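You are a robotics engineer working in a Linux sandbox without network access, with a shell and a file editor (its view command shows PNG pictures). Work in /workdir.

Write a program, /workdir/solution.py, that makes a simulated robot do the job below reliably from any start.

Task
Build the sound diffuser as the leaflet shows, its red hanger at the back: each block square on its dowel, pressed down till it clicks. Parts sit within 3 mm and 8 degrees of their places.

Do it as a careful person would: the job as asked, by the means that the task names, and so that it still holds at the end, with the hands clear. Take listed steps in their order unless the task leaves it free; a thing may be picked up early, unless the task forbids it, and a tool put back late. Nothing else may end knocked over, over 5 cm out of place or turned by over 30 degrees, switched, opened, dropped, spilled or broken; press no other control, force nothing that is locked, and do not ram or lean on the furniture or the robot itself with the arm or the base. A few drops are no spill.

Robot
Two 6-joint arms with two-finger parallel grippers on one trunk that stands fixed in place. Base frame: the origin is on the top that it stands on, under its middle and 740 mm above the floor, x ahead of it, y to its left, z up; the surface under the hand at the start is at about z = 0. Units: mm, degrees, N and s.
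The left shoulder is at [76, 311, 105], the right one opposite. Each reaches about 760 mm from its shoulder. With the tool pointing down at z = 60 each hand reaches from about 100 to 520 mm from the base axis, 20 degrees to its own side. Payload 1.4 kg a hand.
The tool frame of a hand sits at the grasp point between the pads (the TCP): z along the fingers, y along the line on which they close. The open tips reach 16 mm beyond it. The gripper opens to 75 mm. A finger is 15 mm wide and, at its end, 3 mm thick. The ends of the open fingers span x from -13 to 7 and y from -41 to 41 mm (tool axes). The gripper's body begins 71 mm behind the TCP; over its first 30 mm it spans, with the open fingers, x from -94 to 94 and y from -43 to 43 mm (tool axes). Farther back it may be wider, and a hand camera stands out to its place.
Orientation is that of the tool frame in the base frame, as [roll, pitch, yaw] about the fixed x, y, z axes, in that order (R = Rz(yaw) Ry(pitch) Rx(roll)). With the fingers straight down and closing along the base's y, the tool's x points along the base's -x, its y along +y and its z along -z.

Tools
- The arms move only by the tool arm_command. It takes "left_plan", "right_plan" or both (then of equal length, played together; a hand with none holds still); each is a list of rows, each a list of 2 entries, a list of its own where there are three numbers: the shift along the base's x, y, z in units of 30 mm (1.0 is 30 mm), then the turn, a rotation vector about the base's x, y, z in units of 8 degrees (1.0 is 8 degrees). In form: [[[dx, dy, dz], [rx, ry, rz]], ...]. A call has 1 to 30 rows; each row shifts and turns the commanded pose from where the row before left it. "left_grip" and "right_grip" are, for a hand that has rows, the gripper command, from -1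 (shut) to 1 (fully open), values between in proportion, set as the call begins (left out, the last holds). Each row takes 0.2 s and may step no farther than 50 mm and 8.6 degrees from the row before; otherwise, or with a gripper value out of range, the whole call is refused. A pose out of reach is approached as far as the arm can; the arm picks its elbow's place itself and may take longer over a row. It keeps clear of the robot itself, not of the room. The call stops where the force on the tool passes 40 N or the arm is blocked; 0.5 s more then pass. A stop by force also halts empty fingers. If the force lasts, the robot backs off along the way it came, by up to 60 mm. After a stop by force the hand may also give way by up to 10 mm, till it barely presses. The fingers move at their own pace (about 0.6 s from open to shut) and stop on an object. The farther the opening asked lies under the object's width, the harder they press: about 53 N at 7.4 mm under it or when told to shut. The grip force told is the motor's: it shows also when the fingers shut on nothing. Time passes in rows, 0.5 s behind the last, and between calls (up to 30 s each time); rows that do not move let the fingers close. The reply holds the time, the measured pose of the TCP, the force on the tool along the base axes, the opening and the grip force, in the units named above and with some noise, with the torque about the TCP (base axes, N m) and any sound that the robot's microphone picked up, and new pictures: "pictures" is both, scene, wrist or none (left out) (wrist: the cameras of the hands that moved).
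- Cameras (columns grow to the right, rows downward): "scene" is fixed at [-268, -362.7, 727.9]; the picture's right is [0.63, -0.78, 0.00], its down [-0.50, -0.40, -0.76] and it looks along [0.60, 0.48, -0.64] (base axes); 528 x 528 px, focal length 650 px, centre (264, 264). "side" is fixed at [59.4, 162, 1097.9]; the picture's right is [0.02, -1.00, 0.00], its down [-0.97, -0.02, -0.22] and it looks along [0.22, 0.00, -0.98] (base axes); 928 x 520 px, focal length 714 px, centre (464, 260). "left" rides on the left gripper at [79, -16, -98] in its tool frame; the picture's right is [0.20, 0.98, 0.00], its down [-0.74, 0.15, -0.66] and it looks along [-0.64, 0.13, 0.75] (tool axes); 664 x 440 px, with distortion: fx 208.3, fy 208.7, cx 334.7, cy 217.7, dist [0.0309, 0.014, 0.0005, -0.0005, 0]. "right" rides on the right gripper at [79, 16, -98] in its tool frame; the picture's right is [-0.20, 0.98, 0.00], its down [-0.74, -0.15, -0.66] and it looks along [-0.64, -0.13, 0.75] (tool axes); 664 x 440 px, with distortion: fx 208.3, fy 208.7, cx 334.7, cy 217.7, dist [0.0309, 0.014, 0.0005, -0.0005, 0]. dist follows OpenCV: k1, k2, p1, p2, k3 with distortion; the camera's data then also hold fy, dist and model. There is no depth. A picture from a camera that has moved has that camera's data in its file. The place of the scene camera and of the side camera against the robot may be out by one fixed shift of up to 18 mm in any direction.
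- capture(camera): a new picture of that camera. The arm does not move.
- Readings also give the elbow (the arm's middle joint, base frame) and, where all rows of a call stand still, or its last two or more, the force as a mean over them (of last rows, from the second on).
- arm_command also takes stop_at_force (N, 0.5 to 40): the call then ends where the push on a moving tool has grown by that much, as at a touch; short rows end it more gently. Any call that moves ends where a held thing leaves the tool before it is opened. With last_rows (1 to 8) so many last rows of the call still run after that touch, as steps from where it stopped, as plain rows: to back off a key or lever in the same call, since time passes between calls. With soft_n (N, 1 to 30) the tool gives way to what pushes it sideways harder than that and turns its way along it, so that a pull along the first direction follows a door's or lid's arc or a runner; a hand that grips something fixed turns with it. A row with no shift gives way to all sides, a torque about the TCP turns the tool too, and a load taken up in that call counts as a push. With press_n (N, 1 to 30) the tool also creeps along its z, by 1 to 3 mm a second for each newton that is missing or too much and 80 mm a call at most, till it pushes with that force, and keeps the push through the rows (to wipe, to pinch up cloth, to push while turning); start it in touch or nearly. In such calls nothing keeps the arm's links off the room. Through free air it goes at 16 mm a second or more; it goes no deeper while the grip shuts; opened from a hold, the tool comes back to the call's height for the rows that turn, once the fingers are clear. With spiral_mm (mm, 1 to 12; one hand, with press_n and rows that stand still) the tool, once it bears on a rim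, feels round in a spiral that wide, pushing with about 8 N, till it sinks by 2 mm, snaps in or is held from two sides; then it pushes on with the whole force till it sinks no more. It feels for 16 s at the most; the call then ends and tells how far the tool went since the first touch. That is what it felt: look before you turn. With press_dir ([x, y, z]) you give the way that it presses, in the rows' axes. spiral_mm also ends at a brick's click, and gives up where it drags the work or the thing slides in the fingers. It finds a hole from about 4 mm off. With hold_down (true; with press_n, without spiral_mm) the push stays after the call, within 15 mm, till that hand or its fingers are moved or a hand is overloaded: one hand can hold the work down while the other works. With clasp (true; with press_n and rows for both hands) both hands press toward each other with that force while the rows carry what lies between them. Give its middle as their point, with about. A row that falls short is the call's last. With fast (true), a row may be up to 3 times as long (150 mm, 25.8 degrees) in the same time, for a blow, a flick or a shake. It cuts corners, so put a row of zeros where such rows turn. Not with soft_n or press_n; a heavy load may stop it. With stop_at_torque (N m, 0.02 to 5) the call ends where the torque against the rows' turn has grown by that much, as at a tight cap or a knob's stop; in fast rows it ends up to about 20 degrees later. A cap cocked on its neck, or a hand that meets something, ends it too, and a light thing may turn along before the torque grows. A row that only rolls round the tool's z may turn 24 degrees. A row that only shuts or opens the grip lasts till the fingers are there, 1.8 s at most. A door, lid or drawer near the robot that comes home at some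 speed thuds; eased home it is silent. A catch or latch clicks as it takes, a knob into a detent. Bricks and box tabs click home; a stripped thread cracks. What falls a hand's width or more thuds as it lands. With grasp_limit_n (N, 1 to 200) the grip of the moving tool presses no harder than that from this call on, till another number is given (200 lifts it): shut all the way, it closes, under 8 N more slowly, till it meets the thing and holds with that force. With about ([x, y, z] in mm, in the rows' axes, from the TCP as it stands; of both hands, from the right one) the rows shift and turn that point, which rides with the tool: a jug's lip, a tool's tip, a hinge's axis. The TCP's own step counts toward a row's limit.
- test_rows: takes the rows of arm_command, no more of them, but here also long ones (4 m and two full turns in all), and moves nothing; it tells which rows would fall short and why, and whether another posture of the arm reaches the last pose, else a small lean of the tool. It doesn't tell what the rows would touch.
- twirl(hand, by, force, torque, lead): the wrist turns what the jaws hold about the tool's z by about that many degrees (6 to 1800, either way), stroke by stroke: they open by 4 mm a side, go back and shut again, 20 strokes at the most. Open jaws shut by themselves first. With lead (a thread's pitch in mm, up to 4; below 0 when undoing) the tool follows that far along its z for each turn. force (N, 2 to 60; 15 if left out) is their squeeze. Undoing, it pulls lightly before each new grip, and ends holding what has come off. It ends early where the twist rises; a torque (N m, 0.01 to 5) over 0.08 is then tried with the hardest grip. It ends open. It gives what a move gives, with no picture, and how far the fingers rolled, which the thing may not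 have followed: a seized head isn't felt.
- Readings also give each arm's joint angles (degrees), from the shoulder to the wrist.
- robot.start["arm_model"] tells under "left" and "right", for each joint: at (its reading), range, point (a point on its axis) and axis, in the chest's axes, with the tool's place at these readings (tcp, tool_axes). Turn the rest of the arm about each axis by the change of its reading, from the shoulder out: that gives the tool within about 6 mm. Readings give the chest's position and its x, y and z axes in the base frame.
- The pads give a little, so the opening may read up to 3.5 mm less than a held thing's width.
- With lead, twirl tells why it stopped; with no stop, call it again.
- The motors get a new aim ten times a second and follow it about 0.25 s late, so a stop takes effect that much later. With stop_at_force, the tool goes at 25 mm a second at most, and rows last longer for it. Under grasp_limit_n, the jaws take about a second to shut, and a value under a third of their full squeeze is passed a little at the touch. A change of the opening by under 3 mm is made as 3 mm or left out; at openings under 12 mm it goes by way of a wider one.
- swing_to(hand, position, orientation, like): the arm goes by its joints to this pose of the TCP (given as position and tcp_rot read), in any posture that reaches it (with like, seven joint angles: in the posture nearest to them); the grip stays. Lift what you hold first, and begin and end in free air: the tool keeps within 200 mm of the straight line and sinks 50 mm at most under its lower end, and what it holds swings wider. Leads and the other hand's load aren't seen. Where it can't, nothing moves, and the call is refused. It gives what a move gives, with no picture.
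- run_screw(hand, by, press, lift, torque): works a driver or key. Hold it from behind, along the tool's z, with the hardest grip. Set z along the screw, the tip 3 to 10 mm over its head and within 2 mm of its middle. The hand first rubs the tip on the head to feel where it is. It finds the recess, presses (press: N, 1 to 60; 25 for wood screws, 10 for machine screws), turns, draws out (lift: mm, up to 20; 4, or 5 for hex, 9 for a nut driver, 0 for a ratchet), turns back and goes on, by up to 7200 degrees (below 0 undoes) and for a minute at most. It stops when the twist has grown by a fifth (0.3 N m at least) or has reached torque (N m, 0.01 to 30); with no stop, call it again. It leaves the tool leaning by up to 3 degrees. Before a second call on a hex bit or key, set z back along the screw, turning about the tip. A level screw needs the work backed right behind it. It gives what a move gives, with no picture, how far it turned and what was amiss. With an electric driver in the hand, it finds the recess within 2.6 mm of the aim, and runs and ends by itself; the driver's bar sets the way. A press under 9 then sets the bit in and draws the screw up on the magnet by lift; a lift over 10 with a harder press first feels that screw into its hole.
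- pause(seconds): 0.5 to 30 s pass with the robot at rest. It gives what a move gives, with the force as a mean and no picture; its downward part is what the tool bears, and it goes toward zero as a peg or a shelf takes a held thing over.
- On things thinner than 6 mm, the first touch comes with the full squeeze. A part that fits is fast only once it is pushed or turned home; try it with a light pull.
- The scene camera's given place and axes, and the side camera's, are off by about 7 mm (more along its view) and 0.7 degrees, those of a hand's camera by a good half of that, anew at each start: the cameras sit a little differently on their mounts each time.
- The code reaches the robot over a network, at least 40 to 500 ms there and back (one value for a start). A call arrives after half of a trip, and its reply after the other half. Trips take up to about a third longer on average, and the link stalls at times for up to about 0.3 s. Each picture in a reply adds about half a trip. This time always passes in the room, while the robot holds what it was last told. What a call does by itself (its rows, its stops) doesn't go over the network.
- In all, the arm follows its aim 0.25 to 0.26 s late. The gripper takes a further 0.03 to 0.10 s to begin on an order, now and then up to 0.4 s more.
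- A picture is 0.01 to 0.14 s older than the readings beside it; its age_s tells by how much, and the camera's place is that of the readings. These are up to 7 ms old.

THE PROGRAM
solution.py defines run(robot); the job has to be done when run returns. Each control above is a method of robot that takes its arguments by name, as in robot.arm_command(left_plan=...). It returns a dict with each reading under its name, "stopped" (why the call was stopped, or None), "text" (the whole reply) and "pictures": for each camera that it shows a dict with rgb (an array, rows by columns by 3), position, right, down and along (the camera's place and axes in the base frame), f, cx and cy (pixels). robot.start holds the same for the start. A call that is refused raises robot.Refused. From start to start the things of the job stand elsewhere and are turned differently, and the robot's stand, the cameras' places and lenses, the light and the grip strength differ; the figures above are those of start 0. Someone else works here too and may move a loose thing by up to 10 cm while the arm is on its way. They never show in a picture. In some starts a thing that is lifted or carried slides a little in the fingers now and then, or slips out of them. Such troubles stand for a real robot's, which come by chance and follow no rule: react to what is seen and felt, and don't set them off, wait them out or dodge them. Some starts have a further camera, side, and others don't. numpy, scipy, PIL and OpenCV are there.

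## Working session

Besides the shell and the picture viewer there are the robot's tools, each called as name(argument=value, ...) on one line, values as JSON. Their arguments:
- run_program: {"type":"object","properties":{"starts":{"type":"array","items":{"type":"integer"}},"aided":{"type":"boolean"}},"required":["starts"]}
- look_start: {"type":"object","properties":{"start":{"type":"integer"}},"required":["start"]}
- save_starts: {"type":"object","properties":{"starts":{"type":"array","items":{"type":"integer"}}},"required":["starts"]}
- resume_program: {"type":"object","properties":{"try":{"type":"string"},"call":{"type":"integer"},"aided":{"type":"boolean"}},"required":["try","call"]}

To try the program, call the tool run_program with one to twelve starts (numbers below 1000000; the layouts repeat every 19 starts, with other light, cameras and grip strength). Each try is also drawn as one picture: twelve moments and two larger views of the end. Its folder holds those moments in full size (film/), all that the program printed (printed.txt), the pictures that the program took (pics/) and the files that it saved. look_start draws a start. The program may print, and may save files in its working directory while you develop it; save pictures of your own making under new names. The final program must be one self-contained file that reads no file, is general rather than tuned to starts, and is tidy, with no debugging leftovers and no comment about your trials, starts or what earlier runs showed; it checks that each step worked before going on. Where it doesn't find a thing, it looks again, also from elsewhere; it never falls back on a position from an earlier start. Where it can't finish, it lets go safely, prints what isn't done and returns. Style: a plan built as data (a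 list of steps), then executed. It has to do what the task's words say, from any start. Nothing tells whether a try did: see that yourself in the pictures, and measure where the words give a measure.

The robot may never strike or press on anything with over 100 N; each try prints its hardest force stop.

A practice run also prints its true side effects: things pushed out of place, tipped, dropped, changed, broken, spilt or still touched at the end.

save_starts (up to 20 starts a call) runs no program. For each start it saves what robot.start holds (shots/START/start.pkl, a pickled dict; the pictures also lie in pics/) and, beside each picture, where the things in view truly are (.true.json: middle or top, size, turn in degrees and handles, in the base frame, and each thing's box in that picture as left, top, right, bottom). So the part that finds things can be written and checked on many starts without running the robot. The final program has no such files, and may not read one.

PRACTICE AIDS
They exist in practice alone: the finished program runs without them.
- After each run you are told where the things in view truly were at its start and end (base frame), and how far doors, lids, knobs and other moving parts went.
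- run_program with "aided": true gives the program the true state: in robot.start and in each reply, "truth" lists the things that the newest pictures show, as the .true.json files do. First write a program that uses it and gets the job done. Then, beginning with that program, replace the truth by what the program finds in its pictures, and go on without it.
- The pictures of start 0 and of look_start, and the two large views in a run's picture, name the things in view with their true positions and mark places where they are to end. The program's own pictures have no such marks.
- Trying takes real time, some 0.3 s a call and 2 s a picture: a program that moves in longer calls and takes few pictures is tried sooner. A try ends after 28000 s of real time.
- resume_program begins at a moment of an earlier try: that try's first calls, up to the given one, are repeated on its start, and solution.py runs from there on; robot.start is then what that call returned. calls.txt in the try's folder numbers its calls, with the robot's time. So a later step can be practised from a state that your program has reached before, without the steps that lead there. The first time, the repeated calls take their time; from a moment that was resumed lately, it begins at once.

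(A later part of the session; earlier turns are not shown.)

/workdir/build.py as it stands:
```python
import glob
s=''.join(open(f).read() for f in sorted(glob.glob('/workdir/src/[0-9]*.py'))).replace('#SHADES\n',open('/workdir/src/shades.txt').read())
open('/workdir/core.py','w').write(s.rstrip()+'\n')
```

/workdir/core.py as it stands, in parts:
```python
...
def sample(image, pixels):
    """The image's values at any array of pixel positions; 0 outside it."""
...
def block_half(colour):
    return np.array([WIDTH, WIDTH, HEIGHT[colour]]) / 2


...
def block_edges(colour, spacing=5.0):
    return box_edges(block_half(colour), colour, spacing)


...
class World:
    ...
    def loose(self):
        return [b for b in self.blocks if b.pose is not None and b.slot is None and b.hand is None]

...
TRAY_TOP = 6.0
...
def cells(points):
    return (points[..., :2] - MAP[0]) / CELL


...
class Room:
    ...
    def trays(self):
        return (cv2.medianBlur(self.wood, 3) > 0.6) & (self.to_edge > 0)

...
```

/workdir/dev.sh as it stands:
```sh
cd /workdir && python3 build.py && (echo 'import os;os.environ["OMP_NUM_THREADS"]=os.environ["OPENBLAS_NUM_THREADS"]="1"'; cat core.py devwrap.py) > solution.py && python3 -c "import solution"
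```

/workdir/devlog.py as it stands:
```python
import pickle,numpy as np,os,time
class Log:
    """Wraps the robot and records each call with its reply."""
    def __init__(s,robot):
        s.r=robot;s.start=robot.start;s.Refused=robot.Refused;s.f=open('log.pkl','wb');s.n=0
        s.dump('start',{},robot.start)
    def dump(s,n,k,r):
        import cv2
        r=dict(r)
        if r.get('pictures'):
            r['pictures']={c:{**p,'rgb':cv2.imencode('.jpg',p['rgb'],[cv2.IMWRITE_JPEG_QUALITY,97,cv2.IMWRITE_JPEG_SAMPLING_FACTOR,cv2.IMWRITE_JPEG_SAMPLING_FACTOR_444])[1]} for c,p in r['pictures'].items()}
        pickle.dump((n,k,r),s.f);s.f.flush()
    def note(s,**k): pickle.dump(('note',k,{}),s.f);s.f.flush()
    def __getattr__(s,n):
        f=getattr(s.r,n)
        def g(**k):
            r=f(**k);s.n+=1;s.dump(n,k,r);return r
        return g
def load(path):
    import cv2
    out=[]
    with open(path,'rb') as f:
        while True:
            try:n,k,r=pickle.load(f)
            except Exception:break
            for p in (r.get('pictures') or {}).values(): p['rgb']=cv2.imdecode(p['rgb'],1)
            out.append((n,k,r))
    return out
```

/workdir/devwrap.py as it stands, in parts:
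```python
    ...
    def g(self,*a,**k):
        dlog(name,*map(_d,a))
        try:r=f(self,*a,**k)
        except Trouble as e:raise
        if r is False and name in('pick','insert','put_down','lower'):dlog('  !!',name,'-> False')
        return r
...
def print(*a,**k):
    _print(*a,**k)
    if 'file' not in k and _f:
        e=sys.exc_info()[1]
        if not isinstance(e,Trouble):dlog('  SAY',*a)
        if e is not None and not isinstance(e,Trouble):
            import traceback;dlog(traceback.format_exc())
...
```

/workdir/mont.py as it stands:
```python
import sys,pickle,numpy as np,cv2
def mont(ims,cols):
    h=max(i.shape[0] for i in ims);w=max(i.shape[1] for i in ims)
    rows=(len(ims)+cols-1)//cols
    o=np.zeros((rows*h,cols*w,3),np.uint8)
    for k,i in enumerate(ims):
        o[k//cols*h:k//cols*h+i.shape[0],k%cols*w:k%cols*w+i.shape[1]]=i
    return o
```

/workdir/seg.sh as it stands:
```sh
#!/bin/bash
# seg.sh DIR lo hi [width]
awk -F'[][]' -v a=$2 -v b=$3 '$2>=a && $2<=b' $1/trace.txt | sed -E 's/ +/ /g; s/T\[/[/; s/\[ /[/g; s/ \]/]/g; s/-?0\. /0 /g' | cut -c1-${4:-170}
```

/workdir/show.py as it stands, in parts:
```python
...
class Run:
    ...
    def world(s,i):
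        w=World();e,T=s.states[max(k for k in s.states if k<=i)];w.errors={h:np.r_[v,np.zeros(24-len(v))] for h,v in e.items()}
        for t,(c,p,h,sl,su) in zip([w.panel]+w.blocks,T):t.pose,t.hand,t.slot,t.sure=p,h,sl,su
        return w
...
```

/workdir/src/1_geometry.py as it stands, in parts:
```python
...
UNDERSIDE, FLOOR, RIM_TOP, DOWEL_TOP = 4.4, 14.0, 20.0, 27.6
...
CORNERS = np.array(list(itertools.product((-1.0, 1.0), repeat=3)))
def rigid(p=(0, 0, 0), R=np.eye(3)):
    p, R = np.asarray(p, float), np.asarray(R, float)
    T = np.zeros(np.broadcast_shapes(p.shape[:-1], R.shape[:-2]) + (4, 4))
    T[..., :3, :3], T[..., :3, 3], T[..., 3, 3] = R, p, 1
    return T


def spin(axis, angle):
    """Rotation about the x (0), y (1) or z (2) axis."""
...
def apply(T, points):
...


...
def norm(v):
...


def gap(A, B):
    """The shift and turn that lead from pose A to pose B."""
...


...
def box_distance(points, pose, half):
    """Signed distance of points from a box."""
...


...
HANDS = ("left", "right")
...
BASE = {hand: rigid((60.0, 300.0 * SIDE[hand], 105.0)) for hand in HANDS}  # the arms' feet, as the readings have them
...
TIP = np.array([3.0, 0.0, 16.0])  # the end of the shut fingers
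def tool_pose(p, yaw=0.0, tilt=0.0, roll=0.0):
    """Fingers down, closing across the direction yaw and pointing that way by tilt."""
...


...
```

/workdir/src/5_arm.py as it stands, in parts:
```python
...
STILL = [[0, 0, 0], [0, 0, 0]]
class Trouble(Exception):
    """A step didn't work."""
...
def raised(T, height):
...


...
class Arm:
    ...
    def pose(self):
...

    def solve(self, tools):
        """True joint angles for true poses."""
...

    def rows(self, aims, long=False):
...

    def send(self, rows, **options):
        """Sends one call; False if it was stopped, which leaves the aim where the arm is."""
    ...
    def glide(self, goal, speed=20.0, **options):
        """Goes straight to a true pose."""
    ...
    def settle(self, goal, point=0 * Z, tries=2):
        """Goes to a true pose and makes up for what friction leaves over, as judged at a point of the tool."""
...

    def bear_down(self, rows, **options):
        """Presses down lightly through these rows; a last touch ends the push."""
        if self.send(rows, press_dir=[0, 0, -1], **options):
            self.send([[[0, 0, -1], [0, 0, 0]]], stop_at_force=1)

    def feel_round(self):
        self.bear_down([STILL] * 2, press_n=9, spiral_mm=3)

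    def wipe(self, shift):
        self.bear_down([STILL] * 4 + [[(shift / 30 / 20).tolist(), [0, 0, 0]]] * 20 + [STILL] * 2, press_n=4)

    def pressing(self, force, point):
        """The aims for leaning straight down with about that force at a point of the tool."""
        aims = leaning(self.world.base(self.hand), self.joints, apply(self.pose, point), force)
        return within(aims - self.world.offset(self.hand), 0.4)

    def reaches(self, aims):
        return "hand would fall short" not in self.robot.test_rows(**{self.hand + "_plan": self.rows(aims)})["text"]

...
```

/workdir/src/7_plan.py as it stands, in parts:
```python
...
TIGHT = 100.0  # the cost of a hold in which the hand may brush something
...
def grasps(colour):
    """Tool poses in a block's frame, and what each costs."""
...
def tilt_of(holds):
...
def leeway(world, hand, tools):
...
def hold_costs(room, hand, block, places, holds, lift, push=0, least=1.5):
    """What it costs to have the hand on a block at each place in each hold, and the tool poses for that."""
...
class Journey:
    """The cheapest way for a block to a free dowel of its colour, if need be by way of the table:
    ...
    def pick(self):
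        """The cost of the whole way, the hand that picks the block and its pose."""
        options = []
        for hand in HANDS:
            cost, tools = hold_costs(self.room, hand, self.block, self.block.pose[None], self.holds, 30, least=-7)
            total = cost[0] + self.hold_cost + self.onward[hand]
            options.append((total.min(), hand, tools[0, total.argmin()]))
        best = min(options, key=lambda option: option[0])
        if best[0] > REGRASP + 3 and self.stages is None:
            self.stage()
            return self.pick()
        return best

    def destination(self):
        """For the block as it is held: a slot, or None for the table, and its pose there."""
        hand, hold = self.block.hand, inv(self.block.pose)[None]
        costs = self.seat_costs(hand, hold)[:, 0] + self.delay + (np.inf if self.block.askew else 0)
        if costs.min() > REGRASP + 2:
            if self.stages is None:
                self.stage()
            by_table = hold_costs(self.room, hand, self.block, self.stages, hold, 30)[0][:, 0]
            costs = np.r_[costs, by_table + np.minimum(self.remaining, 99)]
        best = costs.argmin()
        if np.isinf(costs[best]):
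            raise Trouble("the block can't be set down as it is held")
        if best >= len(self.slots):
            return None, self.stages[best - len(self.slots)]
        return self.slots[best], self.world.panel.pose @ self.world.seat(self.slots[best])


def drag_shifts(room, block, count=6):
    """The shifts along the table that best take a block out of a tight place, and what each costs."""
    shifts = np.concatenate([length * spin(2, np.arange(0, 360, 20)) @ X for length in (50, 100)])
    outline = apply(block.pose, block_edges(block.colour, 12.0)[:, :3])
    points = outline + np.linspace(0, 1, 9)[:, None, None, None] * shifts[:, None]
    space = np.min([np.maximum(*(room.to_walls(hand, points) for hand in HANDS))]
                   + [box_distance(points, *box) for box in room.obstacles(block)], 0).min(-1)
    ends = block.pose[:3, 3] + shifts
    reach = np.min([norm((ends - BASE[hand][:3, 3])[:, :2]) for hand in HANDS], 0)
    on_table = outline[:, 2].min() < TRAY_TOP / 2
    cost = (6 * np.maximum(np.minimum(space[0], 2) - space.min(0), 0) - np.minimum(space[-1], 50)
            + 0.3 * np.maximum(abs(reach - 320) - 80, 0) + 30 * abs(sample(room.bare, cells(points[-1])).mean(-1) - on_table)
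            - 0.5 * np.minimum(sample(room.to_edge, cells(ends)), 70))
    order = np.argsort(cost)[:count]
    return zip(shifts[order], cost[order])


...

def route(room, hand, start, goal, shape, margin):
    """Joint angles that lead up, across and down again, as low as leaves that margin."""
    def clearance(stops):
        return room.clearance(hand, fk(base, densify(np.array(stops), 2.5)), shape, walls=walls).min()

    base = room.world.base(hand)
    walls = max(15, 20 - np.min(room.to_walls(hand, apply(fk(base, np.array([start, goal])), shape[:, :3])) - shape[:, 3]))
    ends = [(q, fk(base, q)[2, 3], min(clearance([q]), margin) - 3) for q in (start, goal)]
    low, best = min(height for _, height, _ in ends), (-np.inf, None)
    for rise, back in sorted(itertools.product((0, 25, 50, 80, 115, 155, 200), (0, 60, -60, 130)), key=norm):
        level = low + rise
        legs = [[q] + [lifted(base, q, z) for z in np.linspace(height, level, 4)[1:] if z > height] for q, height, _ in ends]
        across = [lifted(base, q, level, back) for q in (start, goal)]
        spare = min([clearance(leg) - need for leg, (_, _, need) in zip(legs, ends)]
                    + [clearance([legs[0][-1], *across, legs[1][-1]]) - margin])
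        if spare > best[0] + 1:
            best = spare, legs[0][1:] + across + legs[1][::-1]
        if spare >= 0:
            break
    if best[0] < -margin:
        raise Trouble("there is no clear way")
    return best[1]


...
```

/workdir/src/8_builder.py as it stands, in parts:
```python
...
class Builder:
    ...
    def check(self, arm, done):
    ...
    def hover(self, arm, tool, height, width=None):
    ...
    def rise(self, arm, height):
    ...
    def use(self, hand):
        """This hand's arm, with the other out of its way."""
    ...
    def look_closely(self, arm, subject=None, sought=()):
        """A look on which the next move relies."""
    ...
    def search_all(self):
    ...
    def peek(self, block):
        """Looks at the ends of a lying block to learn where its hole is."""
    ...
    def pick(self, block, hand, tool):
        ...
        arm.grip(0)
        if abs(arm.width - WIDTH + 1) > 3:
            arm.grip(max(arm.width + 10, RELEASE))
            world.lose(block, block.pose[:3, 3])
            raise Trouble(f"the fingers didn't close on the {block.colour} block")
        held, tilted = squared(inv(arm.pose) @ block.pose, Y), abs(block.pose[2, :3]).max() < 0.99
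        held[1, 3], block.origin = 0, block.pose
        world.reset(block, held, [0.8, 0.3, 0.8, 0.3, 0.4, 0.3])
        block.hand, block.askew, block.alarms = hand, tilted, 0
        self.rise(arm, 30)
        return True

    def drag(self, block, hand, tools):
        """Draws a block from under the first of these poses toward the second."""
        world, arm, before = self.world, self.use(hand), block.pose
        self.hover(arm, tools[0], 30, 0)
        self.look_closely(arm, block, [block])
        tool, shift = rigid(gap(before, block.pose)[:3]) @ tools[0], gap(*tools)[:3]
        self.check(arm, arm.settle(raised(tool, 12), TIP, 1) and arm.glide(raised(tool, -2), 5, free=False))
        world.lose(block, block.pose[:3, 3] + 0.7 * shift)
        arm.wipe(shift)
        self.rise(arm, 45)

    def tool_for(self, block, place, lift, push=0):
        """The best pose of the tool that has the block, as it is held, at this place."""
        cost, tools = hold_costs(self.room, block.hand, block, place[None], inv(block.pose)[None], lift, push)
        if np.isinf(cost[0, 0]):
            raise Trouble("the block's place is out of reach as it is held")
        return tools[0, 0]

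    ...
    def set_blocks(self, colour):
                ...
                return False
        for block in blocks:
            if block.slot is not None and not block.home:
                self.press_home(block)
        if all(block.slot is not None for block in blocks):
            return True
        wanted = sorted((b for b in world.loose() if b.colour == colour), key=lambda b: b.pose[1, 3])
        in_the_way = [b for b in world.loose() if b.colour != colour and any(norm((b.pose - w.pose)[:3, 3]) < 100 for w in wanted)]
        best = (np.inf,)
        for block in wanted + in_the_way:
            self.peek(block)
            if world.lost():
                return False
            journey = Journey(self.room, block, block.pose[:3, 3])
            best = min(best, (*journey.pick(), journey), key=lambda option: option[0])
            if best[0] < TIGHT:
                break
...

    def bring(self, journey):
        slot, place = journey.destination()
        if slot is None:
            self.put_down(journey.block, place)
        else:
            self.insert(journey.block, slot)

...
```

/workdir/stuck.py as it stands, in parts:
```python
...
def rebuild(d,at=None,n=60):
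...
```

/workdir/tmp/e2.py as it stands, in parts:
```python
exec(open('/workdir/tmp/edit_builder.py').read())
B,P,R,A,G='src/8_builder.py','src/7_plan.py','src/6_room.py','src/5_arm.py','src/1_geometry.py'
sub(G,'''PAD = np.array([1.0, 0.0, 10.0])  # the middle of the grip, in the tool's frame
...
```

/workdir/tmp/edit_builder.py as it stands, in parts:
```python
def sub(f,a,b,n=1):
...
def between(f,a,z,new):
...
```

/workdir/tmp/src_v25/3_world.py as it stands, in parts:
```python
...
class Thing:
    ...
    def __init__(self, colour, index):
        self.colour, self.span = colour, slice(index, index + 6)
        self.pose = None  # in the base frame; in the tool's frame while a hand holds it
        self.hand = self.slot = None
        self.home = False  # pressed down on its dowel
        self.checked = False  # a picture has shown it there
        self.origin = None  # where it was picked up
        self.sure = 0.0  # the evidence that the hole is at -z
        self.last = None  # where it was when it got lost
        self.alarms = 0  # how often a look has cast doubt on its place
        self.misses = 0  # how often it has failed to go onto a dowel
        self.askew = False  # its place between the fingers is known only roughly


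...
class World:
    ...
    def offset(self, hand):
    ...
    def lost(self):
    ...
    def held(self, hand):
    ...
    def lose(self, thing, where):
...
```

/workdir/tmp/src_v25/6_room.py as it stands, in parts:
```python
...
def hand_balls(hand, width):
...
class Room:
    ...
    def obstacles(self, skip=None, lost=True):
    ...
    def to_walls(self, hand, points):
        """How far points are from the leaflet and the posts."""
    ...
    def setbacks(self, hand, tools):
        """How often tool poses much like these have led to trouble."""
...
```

```bash
cd /workdir; export OMP_NUM_THREADS=1; cat > t67.py <<'EOF'
from stuck import *
out=pickle.load(open('tmp/stuck.pkl','rb'))
for d in ('024_start1','024_start4','024_start12'):
    R,w,room=rebuild(d,None,40);out[d]=room
    for b in w.loose():print(d,b.colour,b.pose[:3,3],b.pose[:3,2].round(2).tolist(),'leaflet',sample(room.to_leaflet,cells(b.pose[None,:3,3])))
pickle.dump(out,open('tmp/stuck.pkl','wb'))
EOF
python3 t67.py; python3 show.py runs/024_start1 1 1232 1234 1237 1239 1241 2>&1 | tail -1; ./seg.sh runs/024_start1 1226 1241 150
```

```text
024_start1 brown [444.5 363.4  25.3] [-0.06, -1.0, -0.01] leaflet [17.5]
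024_start4 brown [265.4 232.5  26.2] [-1.0, -0.02, -0.0] leaflet [244.5]
024_start12 brown [429.2 623.2  19.1] [1.0, -0.05, 0.01] leaflet [239.6]
024_start12 brown [447.4 399.3  51.3] [-0.01, 0.0, 1.0] leaflet [75.3]
024_start12 brown [ 445.2 -110.2   25.7] [-0.06, -1.0, 0.0] leaflet [105.6]
024_start12 brown [439.8 470.6  51.1] [-0.01, -0.0, 1.0] leaflet [110.1]
024_start12 blue [103.8   2.9  20.2] [-0.28, -0.96, 0.01] leaflet [414.2]
024_start12 brown [441.3 -28.9  51.4] [-0.01, 0.01, 1.0] leaflet [80.7]
[1226] insert brown#2(hand)[14.4 0 31.2]s6.0 (2 4)
[1226] !! TEST DROP brown#2(hand)[14.4 0 31.2]s6.0
[1228] cmd travel F [2.6 0.3 1.7] w 60.2 thud 
[1229] !! TROUBLE a block has slipped out of the left hand
[1229] recover
[1230] regain
[1230] search ([415.5 337.4 0.]) <9> 3
[1232] look left wood:174/0.90[-0.1 -0.1 0 0 0 -0.3] 
[1234] look left wood:330/0.83[-0.1 0.2 0 0 0 -0.] 
[1237] look left wood:219/0.74[0.1 0.1 0 0 0 0.1] 
[1237] find ( )
[1239] look left wood:114/0.81[0.1 0 0 0 0 -0.] 
[1241] look left wood:86/0.86[0 0.2 0 0 0 0.] 
[1241] !! TROUBLE no brown block can be picked up
[1241] recover
```

```bash
cd /workdir; export OMP_NUM_THREADS=1; cat > tmp/e3.py <<'EOF'
exec(open('/workdir/tmp/edit_builder.py').read())
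B,P,R,A,W='src/8_builder.py','src/7_plan.py','src/6_room.py','src/5_arm.py','src/3_world.py'
between(A,'    def bear_down(','    def pressing(','''    def feel_round(self):
        """Presses down lightly and feels round for a way in; a last touch ends a push that found none."""
        if self.send([STILL] * 2, press_n=9, press_dir=[0, 0, -1], spiral_mm=3):
            self.send([[[0, 0, -1], [0, 0, 0]]], stop_at_force=1)

''')
sub(A,'''    def reaches(self, aims):
        return "hand would fall short" not in self.robot.test_rows(**{self.hand + "_plan": self.rows(aims)})["text"]''',
'''    def reaches(self, aims, long=False):
        reply = self.robot.test_rows(**{self.hand + "_plan": self.rows(aims, long)})
        return "hand would fall short" not in reply["text"]''')
between(P,'def drag_shifts(','def route(room,','''def ways_out(room, block, count=14):
    """The shifts along the table that best take a block out of a tight place, each with its cost."""
    shifts = np.concatenate([length * spin(2, np.arange(0, 360, 15)) @ X for length in (45, 90)])
    outline = apply(block.pose, block_edges(block.colour, 12.0)[:, :3])
    points = outline + np.linspace(0, 1, 9)[:, None, None, None] * shifts[:, None]
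    space = np.min([np.maximum(*(room.to_walls(hand, points) for hand in HANDS))]
                   + [box_distance(points, *box) for box in room.obstacles(block)], 0).min(-1)
    ends, on_table = block.pose[:3, 3] + shifts, outline[:, 2].min() < TRAY_TOP / 2
    reach = np.min([norm((ends - BASE[hand][:3, 3])[:, :2]) for hand in HANDS], 0)
    blocked = np.maximum(np.minimum(space[0], 2) - space.min(0), 0)
    cost = (6 * blocked - np.minimum(space[-1], 50) - 0.5 * np.minimum(sample(room.to_edge, cells(ends)), 70)
            + 0.3 * np.maximum(abs(reach - 320) - 80, 0) + 30 * abs(sample(room.bare, cells(points[-1])).mean(-1) - on_table)
            - 40 * abs(shifts @ block.pose[:3, :3]).max(1) / norm(shifts))
    return [(shifts[i], cost[i]) for i in np.argsort(cost)[:count] if blocked[i] < 8]


def shoves(room, block):
    """Ways to push a block out of a tight place with the shut fingers, the best first:
    each as the hand and its poses beside the block and at the end."""
    yaw, tilt, roll, back = (a.ravel() for a in np.meshgrid(np.arange(0, 360, 20), np.arange(-45, 46, 15),
                                                           np.arange(-40, 41, 20), (12, 24)))
    half, options = block_half(block.colour), []
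    low = block.pose[:3, 3] + Z * (14 - abs(block.pose[2, :3]) @ half)
    for (shift, cost), hand in itertools.product(ways_out(room, block), HANDS):
        way = shift / norm(shift)
        behind = low - np.outer(back + (half / (abs(way @ block.pose[:3, :3]) + 1e-6)).min(), way)
        starts = tool_pose(behind, yaw, tilt, roll) @ rigid(-TIP)
        tools = np.array([starts, rigid(shift + np.outer(back, way)) @ starts])
        spare = leeway(room.world, hand, np.array([*tools, raised(starts, 40)])).min(0) - 3
        good = np.nonzero((spare > 0) & (tilt_of(starts) < 56))[0]
        if len(good):
            clear = np.min([room.clearance(hand, T[good], hand_balls(hand, 0), skip) for T, skip in zip(tools, (None, block))], 0)
            total = cost + 40 * np.exp(-clear / 4) + 10 * np.exp(-spare[good] / 5) + 0.1 * tilt_of(starts[good])
            options += [(c, hand, tools[:, i]) for c, i in zip(total[clear > -2], good[clear > -2])]
    return [option[1:] for option in sorted(options, key=lambda option: option[0])]


''')
between(B,'    def drag(self','    def tool_for(self','''    def shove(self, block):
        """Pushes a block out of a tight place; False if the arms reach no way to."""
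        fresh = (way for way in shoves(self.room, block) if not self.room.setbacks(way[0], way[1][:1]))
        for hand, tools in itertools.islice(fresh, 60):
            arm, before = self.use(hand), block.pose
            self.room.failures.append((hand, tools[0]))
            if arm.reaches(arm.solve(np.array([raised(tools[0], 40), *tools])) - self.world.offset(hand), long=True):
                break
        else:
            return False
        self.hover(arm, tools[0], 40, 0)
        self.look_closely(arm, block, [block])
        start, end = rigid(gap(before, block.pose)[:3]) @ tools
        self.world.lose(block, block.pose[:3, 3] + 0.6 * gap(start, end)[:3])
        self.check(arm, arm.settle(raised(start, 40), TIP, 1) and arm.glide(start, 8, free=False)
                   and arm.pose[2, 3] - start[2, 3] < 10 and arm.glide(end, 7, free=False))
        self.rise(arm, 45)
        return True

''')
sub(W,'''        self.misses = 0  #''','''        self.tries = 0  # how often a hand has set out for it since it was last held
        self.misses = 0  #''')
sub(B,"block.hand, block.askew, block.alarms = hand, tilted, 0","block.hand, block.askew, block.alarms, block.tries = hand, tilted, 0, 0")
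between(B,'        best = (np.inf,)','    def bring(self','''        options = []
        for block in wanted + in_the_way:
            self.peek(block)
            if world.lost():
                return False
            journey = Journey(self.room, block, block.pose[:3, 3])
            options.append((*journey.pick(), journey))
            if options[-1][0] < TIGHT:
                break
        if not options:
            self.search_all()
            raise Trouble(f"a {colour} block is missing")
        cost, hand, tool, journey = min(options, key=lambda option: option[0])
        if self.fetch(journey.block, cost, hand, tool) and journey.block in wanted:
            self.bring(journey)
        return False

    def fetch(self, block, cost, hand, tool):
        """Picks a block up, but pushes it clear first if it lies tight or picking keeps failing; True once it is held."""
        lies_low = block.pose[2, 3] - abs(block.pose[2, :3]) @ block_half(block.colour) < FLOOR
        due = np.isinf(cost) or (lies_low and block.tries % 3 == 0 and (cost > TIGHT or block.tries > 0))
        block.tries += 1
        if due and block.tries < 14 and self.shove(block):
            return False
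        if np.isinf(cost):
            raise Trouble(f"a {block.colour} block can't be picked up")
        return self.pick(block, hand, tool)

''')
EOF
python3 tmp/e3.py && bash dev.sh && cat > t68.py <<'EOF'
from dv import *
S=pickle.load(open('tmp/stuck.pkl','rb'))
for d,room in S.items():
    w=room.world
    b=[b for b in w.loose() if b.colour==('blue' if d in('023_start3','024_start12') else 'brown') and b.pose[1,3]<500][0]
    t=time.time();o=shoves(room,b);print(d,b.pose[:3,3],'panel',w.panel.pose[:2,3],len(o),round(time.time()-t,1),[(s[:2].round().tolist(),round(c)) for s,c in ways_out(room,b)][:4])
    keep=b.pose
    for h,T in o[:1]:
        print('   ',h,T[0,:3,3],gap(*T)[:2],'tilt',tilt_of(T[0]).round(),T[0,:3,2].round(2).tolist(),room.clearance(h,T[:1],hand_balls(h,0)),room.clearance(h,T[1:],hand_balls(h,0),b))
        s=gap(*T)[:3];b.pose=rigid(s*(1-25/norm(s)))@keep;print('    then pick',b.pose[:2,3],Journey(room,b,b.pose[:3,3]).pick()[:2])
EOF
python3 t68.py
```

```text
023_start1 [429.9 291.   19.8] panel [328.7 210.1] 40 1.0 [([0.0, 45.0], -68), ([0.0, 90.0], -68), ([-0.0, -90.0], -62), ([-0.0, -45.0], -60)]
    left [429.  365.4  29.1] [   0. -114.] tilt 30.0 [0.09, -0.49, -0.87] [7.4] [4.]
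    then pick [429.9 202. ] (np.float64(220.26759132882268), 'left')
023_start3 [309.7 123.7  78.1] panel [330.  191.2] 338 0.7 [([-43.0, 12.0], -65), ([-87.0, 23.0], -49), ([-90.0, 0.0], -40), ([-45.0, 0.0], -39)]
    right [362.5  87.6  77.8] [-59.8  34.5] tilt 20.0 [0.12, 0.32, -0.94] [9.8] [12.5]
    then pick [271.6 145.7] (np.float64(17.776335575701363), 'left')
023_start10 [ 523.7 -140.5   19.9] panel [223.6 105.6] 163 0.4 [([-0.0, -90.0], -96), ([-78.0, -45.0], -95), ([-64.0, -64.0], -95), ([-87.0, -23.0], -94)]
    right [495.  -72.1  26.1] [  29.5 -110.1] tilt 40.0 [0.63, 0.11, -0.77] [8.4] [11.9]
    then pick [ 546.7 -226.4] (np.float64(24.091623995133034), 'right')
023_start12 [165.6 214.4  19.6] panel [330.6 156.1] 647 0.8 [([-23.0, -87.0], -106), ([-45.0, -78.0], -104), ([-0.0, -90.0], -102), ([-12.0, -43.0], -96)]
    left [180.  261.4  29. ] [ -29.5 -110.1] tilt 0.0 [0.0, 0.0, -1.0] [13.] [13.]
    then pick [142.5 128.4] (np.float64(15.80352971674204), 'left')
024_start1 [444.5 363.4  25.3] panel [308.  205.7] 76 0.5 [([-23.0, -87.0], -92), ([-23.0, -39.0], -91), ([-45.0, 78.0], -87), ([-64.0, 64.0], -85)]
    left [455.2 426.9  28.3] [-26.4 -98.5] tilt 25.0 [0.29, -0.3, -0.91] [5.8] [9.3]
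    then pick [424.5 289. ] (np.float64(inf), 'left')
024_start4 [265.4 232.5  26.2] panel [289.7  76.9] 40 1.4 [([0.0, 90.0], -93), ([-23.0, 87.0], -89), ([23.0, 87.0], -88), ([0.0, 45.0], -87)]
    left [195.9 223.3  27.5] [110.1  29.5] tilt 45.0 [0.12, -0.7, -0.71] [6.6] [6.4]
    then pick [351.4 255.5] (np.float64(21.210783387735844), 'left')
024_start12 [103.8   2.9  20.2] panel [292.9 204.2] 162 0.6 [([87.0, -23.0], -125), ([78.0, -45.0], -124), ([64.0, -64.0], -120), ([43.0, -12.0], -119)]
    right [ 80.9 -57.3  26. ] [57.  98.7] tilt 48.0 [-0.37, 0.65, -0.66] [6.2] [9.7]
    then pick [148.3  79.9] (np.float64(21.765007409825902), 'left')
```

```bash
cd /workdir; export OMP_NUM_THREADS=1; cat > tmp/e4.py <<'EOF'
exec(open('/workdir/tmp/edit_builder.py').read())
P='src/7_plan.py'
between(P,'def ways_out(','def shoves(','''def ways_out(room, block):
    """The shifts along the table that take a block out of a tight place, each with its cost."""
    shifts = np.concatenate([length * spin(2, np.arange(0, 360, 15)) @ X for length in (45, 90, 135)])
    outline = apply(block.pose, block_edges(block.colour, 12.0)[:, :3])
    points = outline + np.linspace(0, 1, 12)[:, None, None, None] * shifts[:, None]
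    space = np.min([np.maximum(*(room.to_walls(hand, points) for hand in HANDS))]
                   + [box_distance(points, *box) for box in room.obstacles(block)], 0).min(-1)
    ends, on_table = rigid(shifts) @ block.pose, outline[:, 2].min() < TRAY_TOP / 2
    picks = np.min([hold_costs(room, hand, block, ends, grasps(block.colour)[0], 30)[0] for hand in HANDS], (0, 2))
    reach = np.min([norm((ends - BASE[hand])[:, :2, 3]) for hand in HANDS], 0)
    blocked = np.maximum(np.minimum(space[0], 2) - space.min(0), 0)
    cost = (6 * blocked + 3 * np.minimum(picks, 25) - 0.5 * np.minimum(space[-1], 50) + 0.1 * norm(shifts)
            + 0.3 * np.maximum(abs(reach - 320) - 80, 0) + 20 * abs(sample(room.bare, cells(points[-1])).mean(-1) - on_table)
            - 40 * abs(shifts @ block.pose[:3, :3]).max(1) / norm(shifts))
    safe = (blocked < 8) & (sample(room.to_edge, cells(ends[:, :3, 3])) > 45)
    return zip(shifts[safe], cost[safe])


''')
EOF
python3 tmp/e4.py; sed -i 's/for s,c in ways_out(room,b)\]\[:4\]/for s,c in sorted(ways_out(room,b),key=lambda o:o[1])][:4]/; s/b.pose=rigid(s\*(1-25\/norm(s)))/b.pose=rigid(s*(1-18\/norm(s)))/' t68.py; bash dev.sh; python3 t68.py
```

```text
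023_start1 [429.9 291.   19.8] panel [328.7 210.1] 25 2.0 [([-12.0, 43.0], 20), ([0.0, 45.0], 40), ([0.0, 90.0], 44), ([-0.0, -45.0], 45)]
    left [429.  365.4  29.1] [   0. -114.] tilt 30.0 [0.09, -0.49, -0.87] [7.4] [4.]
    then pick [429.9 195. ] (np.float64(inf), 'left')
023_start3 [309.7 123.7  78.1] panel [330.  191.2] 159 1.2 [([-43.0, 12.0], -24), ([-130.0, 35.0], -12), ([-87.0, 23.0], -9), ([-45.0, 0.0], -2)]
    right [362.5  87.6  77.8] [-59.8  34.5] tilt 20.0 [0.12, 0.32, -0.94] [9.8] [12.5]
    then pick [265.5 149.2] (np.float64(15.990289060072561), 'left')
023_start10 [ 523.7 -140.5   19.9] panel [223.6 105.6] 2033 1.9 [([-78.0, -45.0], -32), ([-87.0, -23.0], -32), ([-64.0, -64.0], -30), ([-68.0, -117.0], -30)]
    right [500.1 -73.3  29.2] [  41.2 -153.6] tilt 25.0 [0.38, 0.18, -0.91] [8.] [11.6]
    then pick [ 560.2 -276.6] (np.float64(22.838581688509347), 'right')
023_start12 [165.6 214.4  19.6] panel [330.6 156.1] 1849 3.1 [([-35.0, -130.0], -43), ([-0.0, -135.0], -40), ([-23.0, -87.0], -36), ([-45.0, -78.0], -35)]
    left [181.2 265.5  27.6] [ -41.2 -153.6] tilt 15.0 [-0.13, -0.22, -0.97] [11.7] [11.7]
    then pick [129.1  78.2] (np.float64(12.476393218018854), 'left')
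024_start1 [444.5 363.4  25.3] panel [308.  205.7] 200 1.5 [([-117.0, 67.0], -27), ([-45.0, 78.0], -26), ([-64.0, 64.0], -24), ([-78.0, 45.0], -23)]
    left [454.6 423.2  29.6] [-14.8 -55.1] tilt 20.0 [0.34, -0.06, -0.94] [6.] [13.5]
    then pick [434.4 325.7] (np.float64(inf), 'left')
024_start4 [265.4 232.5  26.2] panel [289.7  76.9] 621 4.9 [([87.0, 23.0], -28), ([0.0, 90.0], -26), ([0.0, 135.0], -25), ([130.0, 35.0], -23)]
    left [195.9 223.3  27.5] [110.1  29.5] tilt 45.0 [0.12, -0.7, -0.71] [6.6] [6.4]
    then pick [358.2 257.3] (np.float64(21.199113706237856), 'left')
024_start12 [103.8   2.9  20.2] panel [292.9 204.2] 1088 2.3 [([43.0, -12.0], -57), ([87.0, -23.0], -56), ([39.0, -23.0], -55), ([78.0, -45.0], -55)]
    right [ 80.9 -57.3  26. ] [57.  98.7] tilt 48.0 [-0.37, 0.65, -0.66] [6.2] [9.7]
    then pick [151.8  86. ] (np.float64(17.63914564232485), 'right')
```

```bash
cd /workdir; export OMP_NUM_THREADS=1; cat > t69.py <<'EOF'
from dv import *
S=pickle.load(open('tmp/stuck.pkl','rb'));ims=[]
for d in ('024_start1','023_start1'):
    room=S[d];w=room.world
    im=np.dstack([room.bare*120,room.trays()*120,(room.to_leaflet<0)*200]).astype('u1');k=4
    im=cv2.resize(im,None,fx=k,fy=k,interpolation=0)
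    for pose,half in room.obstacles():
        cv2.polylines(im,[cv2.convexHull(((cells(apply(pose,CORNERS*half))+.5)*k).astype('i4'))],True,(255,255,255),1)
    im=im[560+50:560+600,140+200:140+700].transpose(1,0,2)[::-1,::-1];ims.append(np.ascontiguousarray(im))
f=sorted(glob.glob('runs/024_start1/pics/*.png'),key=lambda p:int(p.split('/')[-1].split('_')[0]))
ims+=[np.clip(cv2.imread(g)*1.4,0,255).astype('u1') for g in (f[-5],f[-2])]
cv2.imwrite('tmp/a.png',mont(ims,2))
EOF
python3 t69.py
```

```text
(no output)
```

View /workdir/tmp/a.png

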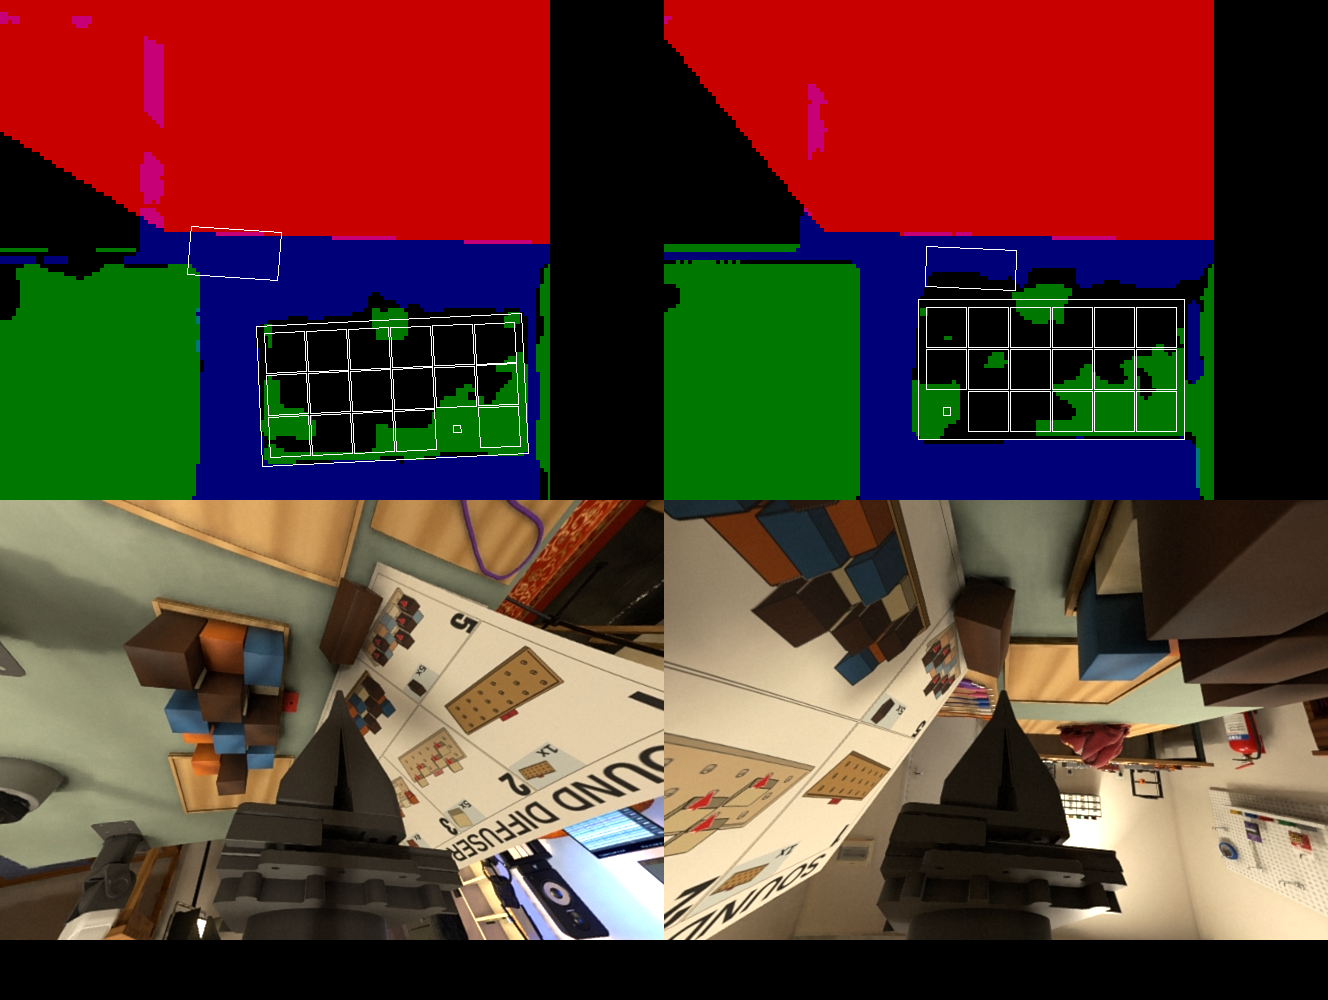

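```bash
cd /workdir; export OMP_NUM_THREADS=1; cat > tmp/e5.py <<'EOF'
exec(open('/workdir/tmp/edit_builder.py').read())
P='src/7_plan.py'
sub(P,'''    safe = (blocked < 8) & (sample(room.to_edge, cells(ends[:, :3, 3])) > 45)
    return zip(shifts[safe], cost[safe])''','''    good = np.isfinite(picks) & (blocked < 8) & (sample(room.to_edge, cells(ends[:, :3, 3])) > 45)
    return sorted(zip(cost[good], shifts[good]), key=lambda way: way[0])[:30]''')
sub(P,'3 * np.minimum(picks, 25)','3 * picks')
sub(P,'''"""The shifts along the table that take a block out of a tight place, each with its cost."""''','''"""The best shifts along the table that take a block to where it can be picked up, each after its cost."""''')
sub(P,'''np.meshgrid(np.arange(0, 360, 20), np.arange(-45, 46, 15),
                                                           np.arange(-40, 41, 20), (12, 24)))''','''np.meshgrid(np.arange(0, 360, 15), np.arange(-45, 46, 15),
                                                           np.arange(-36, 37, 12), (12, 24)))''')
sub(P,'for (shift, cost), hand in','for (cost, shift), hand in')
EOF
python3 tmp/e5.py; sed -i 's/for s,c in sorted(ways_out(room,b),key=lambda o:o\[1\])\]\[:4\]/for c,s in ways_out(room,b)][:4]/' t68.py; bash dev.sh; python3 t68.py
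```

```text
023_start1 [429.9 291.   19.8] panel [328.7 210.1] 0 2.0 [([-12.0, 43.0], 20)]
023_start3 [309.7 123.7  78.1] panel [330.  191.2] 329 2.2 [([-43.0, 12.0], -24), ([-130.0, 35.0], -12), ([-87.0, 23.0], -9), ([-45.0, 0.0], -2)]
    right [364.6  87.2  77.4] [-59.8  34.5] tilt 24.0 [0.0, 0.41, -0.91] [11.3] [13.2]
    then pick [265.5 149.2] (np.float64(15.990289060072561), 'left')
023_start10 [ 523.7 -140.5   19.9] panel [223.6 105.6] 817 1.9 [([-78.0, -45.0], -32), ([-87.0, -23.0], -32), ([-64.0, -64.0], -30), ([-68.0, -117.0], -30)]
    right [499.1 -74.1  28.7] [  41.2 -153.6] tilt 28.0 [0.41, 0.24, -0.88] [8.4] [11.4]
    then pick [ 560.2 -276.6] (np.float64(22.838581688509347), 'right')
023_start12 [165.6 214.4  19.6] panel [330.6 156.1] 2685 4.3 [([-35.0, -130.0], -43), ([-0.0, -135.0], -40), ([-23.0, -87.0], -36), ([-45.0, -78.0], -35)]
    left [181.2 265.5  27.6] [ -41.2 -153.6] tilt 15.0 [-0.13, -0.22, -0.97] [11.7] [11.7]
    then pick [129.1  78.2] (np.float64(12.476393218018854), 'left')
024_start1 [444.5 363.4  25.3] panel [308.  205.7] 0 1.5 [([-117.0, 67.0], -27), ([-45.0, 78.0], -26), ([-64.0, 64.0], -24), ([-78.0, 45.0], -23)]
024_start4 [265.4 232.5  26.2] panel [289.7  76.9] 1116 6.7 [([87.0, 23.0], -28), ([0.0, 90.0], -26), ([0.0, 135.0], -25), ([130.0, 35.0], -23)]
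    left [195.  240.1  28.4] [114.   0.] tilt 19.0 [0.14, -0.3, -0.94] [11.1] [12.]
    then pick [361.4 232.5] (np.float64(22.312239691932454), 'left')
024_start12 [103.8   2.9  20.2] panel [292.9 204.2] 1031 3.2 [([43.0, -12.0], -57), ([87.0, -23.0], -56), ([39.0, -23.0], -55), ([78.0, -45.0], -55)]
    right [ 80.  -57.2  26.6] [57.  98.7] tilt 46.0 [-0.31, 0.64, -0.7] [6.] [9.8]
    then pick [151.8  86. ] (np.float64(17.63914564232485), 'right')
```

```bash
cd /workdir; export OMP_NUM_THREADS=1; cat > t70.py <<'EOF'
from dv import *
S=pickle.load(open('tmp/stuck.pkl','rb'))
for d in ('024_start1','023_start1'):
    room=S[d];w=room.world;block=[b for b in w.loose() if b.pose[1,3]<500][0]
    print(d,[(s[:2].round().tolist(),round(c)) for c,s in ways_out(room,block)])
    yaw,tilt,roll=(a.ravel() for a in np.meshgrid(np.arange(0,360,15),np.arange(-45,46,15),np.arange(-36,37,12)))
    for dx in (0,-8,-14):
        p=block.pose[:3,3]+(dx,-57,0);p[2]=19
        T=tool_pose(p,yaw,tilt,roll)@rigid(-TIP);sp=leeway(w,'left',np.array([T,raised(T,40)])).min(0)-3;g=sp>0
        c=room.clearance('left',T[g],hand_balls('left',0));i=c.argmax();c2=room.clearance('left',rigid((0,100,0))@T[g],hand_balls('left',0),block)
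        print('  ',dx,g.sum(),c[i].round(1),c2[i].round(1),yaw[g][i],tilt[g][i],roll[g][i])
EOF
python3 t70.py
```

```text
024_start1 [([-117.0, 67.0], -27), ([-45.0, 78.0], -26), ([-64.0, 64.0], -24), ([-78.0, 45.0], -23), ([-67.0, 117.0], -16), ([-45.0, 0.0], -15), ([-43.0, 12.0], -14), ([-95.0, 95.0], -13), ([-43.0, -12.0], -10), ([-39.0, 22.0], 6), ([-87.0, 23.0], 14), ([-130.0, 35.0], 19)]
   0 458 6.3 13.6 270 0 -12
   -8 463 4.6 10.2 75 45 0
   -14 472 2.5 7.0 90 30 12
023_start1 [([-12.0, 43.0], 20)]
   0 472 -0.5 1.0 255 15 0
   -8 486 -0.9 3.9 270 15 0
   -14 489 1.7 -4.7 255 0 12
```

```bash
cd /workdir; export OMP_NUM_THREADS=1; cat > tmp/e6.py <<'EOF'
exec(open('/workdir/tmp/edit_builder.py').read())
P='src/7_plan.py'
between(P,'    blocked = np.maximum(np.minimum(space[0]','    return sorted(zip(cost[good]','''    blocked, edge = np.maximum(np.minimum(space[0], 2) - space.min(0), 0), sample(room.to_edge, cells(ends[:, :3, 3]))
    cost = (3 * picks + 6 * blocked - 0.5 * np.minimum(space[-1], 50) - np.minimum(edge, 70) + 0.1 * norm(shifts)
            + 0.3 * np.maximum(abs(reach - 320) - 80, 0) + 20 * abs(sample(room.bare, cells(points[-1])).mean(-1) - on_table)
            - 40 * abs(shifts @ block.pose[:3, :3]).max(1) / norm(shifts))
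    good = np.isfinite(cost) & (blocked < 8) & (edge > 12)
''')
EOF
python3 tmp/e6.py; bash dev.sh; python3 t68.py | grep -A2 -E "^02._start1 |start10"; sed -n '/^def ways_out/,/^def route/p' src/7_plan.py; cat devlog.py; sed -n 1,3p runs/024_start4/calls.txt; ./brief.sh runs/024_start4 110 | grep -B8 -m1 "out of reach"; ./brief.sh runs/024_start12 110 | grep -E "DROP|regain|no blue" | head -20
```

```text
023_start1 [429.9 291.   19.8] panel [328.7 210.1] 1 2.2 [([0.0, 135.0], -65), ([-12.0, 43.0], -43)]
    left [429.9 216.6  29.1] [  0. 159.] tilt 30.0 [0.0, 0.5, -0.87] [-0.9] [1.1]
    then pick [429.9 432. ] (np.float64(24.208515325984056), 'left')
--
023_start10 [ 523.7 -140.5   19.9] panel [223.6 105.6] 817 1.7 [([-78.0, -45.0], -102), ([-87.0, -23.0], -102), ([-64.0, -64.0], -100), ([-68.0, -117.0], -100)]
    right [499.1 -74.1  28.7] [  41.2 -153.6] tilt 28.0 [0.41, 0.24, -0.88] [8.4] [11.4]
    then pick [ 560.2 -276.6] (np.float64(22.838581688509347), 'right')
--
024_start1 [444.5 363.4  25.3] panel [308.  205.7] 28 1.6 [([-117.0, 67.0], -97), ([-64.0, 64.0], -94), ([-78.0, 45.0], -93), ([-67.0, 117.0], -86)]
    left [453.4 302.9  29.1] [-38. 142.] tilt 24.0 [0.41, -0.0, -0.91] [2.5] [4.3]
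    then pick [411.1 488. ] (np.float64(17.5248053572781), 'left')
def ways_out(room, block):
    """The best shifts along the table that take a block to where it can be picked up, each after its cost."""
    shifts = np.concatenate([length * spin(2, np.arange(0, 360, 15)) @ X for length in (45, 90, 135)])
    outline = apply(block.pose, block_edges(block.colour, 12.0)[:, :3])
    points = outline + np.linspace(0, 1, 12)[:, None, None, None] * shifts[:, None]
    space = np.min([np.maximum(*(room.to_walls(hand, points) for hand in HANDS))]
                   + [box_distance(points, *box) for box in room.obstacles(block)], 0).min(-1)
    ends, on_table = rigid(shifts) @ block.pose, outline[:, 2].min() < TRAY_TOP / 2
    picks = np.min([hold_costs(room, hand, block, ends, grasps(block.colour)[0], 30)[0] for hand in HANDS], (0, 2))
    reach = np.min([norm((ends - BASE[hand])[:, :2, 3]) for hand in HANDS], 0)
    blocked, edge = np.maximum(np.minimum(space[0], 2) - space.min(0), 0), sample(room.to_edge, cells(ends[:, :3, 3]))
    cost = (3 * picks + 6 * blocked - 0.5 * np.minimum(space[-1], 50) - np.minimum(edge, 70) + 0.1 * norm(shifts)
            + 0.3 * np.maximum(abs(reach - 320) - 80, 0) + 20 * abs(sample(room.bare, cells(points[-1])).mean(-1) - on_table)
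            - 40 * abs(shifts @ block.pose[:3, :3]).max(1) / norm(shifts))
    good = np.isfinite(cost) & (blocked < 8) & (edge > 12)
    return sorted(zip(cost[good], shifts[good]), key=lambda way: way[0])[:30]


def shoves(room, block):
    """Ways to push a block out of a tight place with the shut fingers, the best first:
    each as the hand and its poses beside the block and at the end."""
    yaw, tilt, roll, back = (a.ravel() for a in np.meshgrid(np.arange(0, 360, 15), np.arange(-45, 46, 15),
                                                           np.arange(-36, 37, 12), (12, 24)))
    half, options = block_half(block.colour), []
    low = block.pose[:3, 3] + Z * (14 - abs(block.pose[2, :3]) @ half)
    for (cost, shift), hand in itertools.product(ways_out(room, block), HANDS):
        way = shift / norm(shift)
        behind = low - np.outer(back + (half / (abs(way @ block.pose[:3, :3]) + 1e-6)).min(), way)
        starts = tool_pose(behind, yaw, tilt, roll) @ rigid(-TIP)
        tools = np.array([starts, rigid(shift + np.outer(back, way)) @ starts])
        spare = leeway(room.world, hand, np.array([*tools, raised(starts, 40)])).min(0) - 3
        good = np.nonzero((spare > 0) & (tilt_of(starts) < 56))[0]
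        if len(good):
            clear = np.min([room.clearance(hand, T[good], hand_balls(hand, 0), skip) for T, skip in zip(tools, (None, block))], 0)
            total = cost + 40 * np.exp(-clear / 4) + 10 * np.exp(-spare[good] / 5) + 0.1 * tilt_of(starts[good])
            options += [(c, hand, tools[:, i]) for c, i in zip(total[clear > -2], good[clear > -2])]
    return [option[1:] for option in sorted(options, key=lambda option: option[0])]


def route(room, hand, start, goal, shape, margin):
import pickle,numpy as np,os,time
class Log:
    """Wraps the robot and records each call with its reply."""
    def __init__(s,robot):
        s.r=robot;s.start=robot.start;s.Refused=robot.Refused;s.f=open('log.pkl','wb');s.n=0
        s.dump('start',{},robot.start)
    def dump(s,n,k,r):
        import cv2
        r=dict(r)
        if r.get('pictures'):
            r['pictures']={c:{**p,'rgb':cv2.imencode('.jpg',p['rgb'],[cv2.IMWRITE_JPEG_QUALITY,97,cv2.IMWRITE_JPEG_SAMPLING_FACTOR,cv2.IMWRITE_JPEG_SAMPLING_FACTOR_444])[1]} for c,p in r['pictures'].items()}
        pickle.dump((n,k,r),s.f);s.f.flush()
    def note(s,**k): pickle.dump(('note',k,{}),s.f);s.f.flush()
    def __getattr__(s,n):
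        f=getattr(s.r,n)
        def g(**k):
            r=f(**k);s.n+=1;s.dump(n,k,r);return r
        return g
def load(path):
    import cv2
    out=[]
    with open(path,'rb') as f:
        while True:
            try:n,k,r=pickle.load(f)
            except Exception:break
            for p in (r.get('pictures') or {}).values(): p['rgb']=cv2.imdecode(p['rgb'],1)
            out.append((n,k,r))
    return out
1 1.8 s arm_command
2 3.6 s arm_command
3 6.7 s arm_command
[871] find ( )
[871] pick brown#2_[417.3 384.6 25.3]s4.5 left [434.4 365. 39.4]t0y-49
[879] put_down brown#2(hand)[25.1 0. 12.4]s4.5 [316. 340. 26.]t90y-68
[887] pick brown#2_[315.1 339.1 26. ]s4.5 left [303.1 368.3 36.9]t-35y112
[895] put_down brown#2(hand)[20.4 0. 30.3]s4.5 [448. 172. 45.]t-180y-158
[903] pick brown#2|[449.8 171.6 45. ]s4.5 left [448.3 175.4 79.2]t30y-67
[912] insert brown#2(hand)[11.2 0. 30.9]s6.0 (2 0)
[936] pick brown#11_[265.4 232.5 26.2]s2.2 left [223.6 227.2 36.8]t-30y169
[939] !! TROUBLE the left arm was stopped: out of reach
[396] !! TEST DROP blue#0(hand)[-21.3 0. 23.4]s4.5
[401] regain
[420] !! TEST DROP blue#0(hand)[11.7 0. 19.8]s2.4
[425] regain
[461] !! TEST DROP blue#0(hand)[6.8 0. 22.9]s5.8
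[465] regain
[567] !! TEST DROP blue#14(hand)[5.2 0. 36.1]s6.0
[571] regain
[609] !! TEST DROP blue#14(hand)[-4.5 0. 34.9]s6.0
[613] regain
[679] !! TEST DROP blue#14(hand)[15.2 0.2 30.8]s6.0
[684] regain
[790] !! TEST DROP blue#9(hand)[6.4 0. 29.1]s6.0
[794] regain
[909] !! TEST DROP blue#4(hand)[8.4 0. 23.9]s6.0
[913] regain
[945] !! TEST DROP blue#4(hand)[7.7 0. 24. ]s4.2
[949] regain
[981] !! TEST DROP blue#4(hand)[11.8 0. 19.7]s6.0
[985] regain
```

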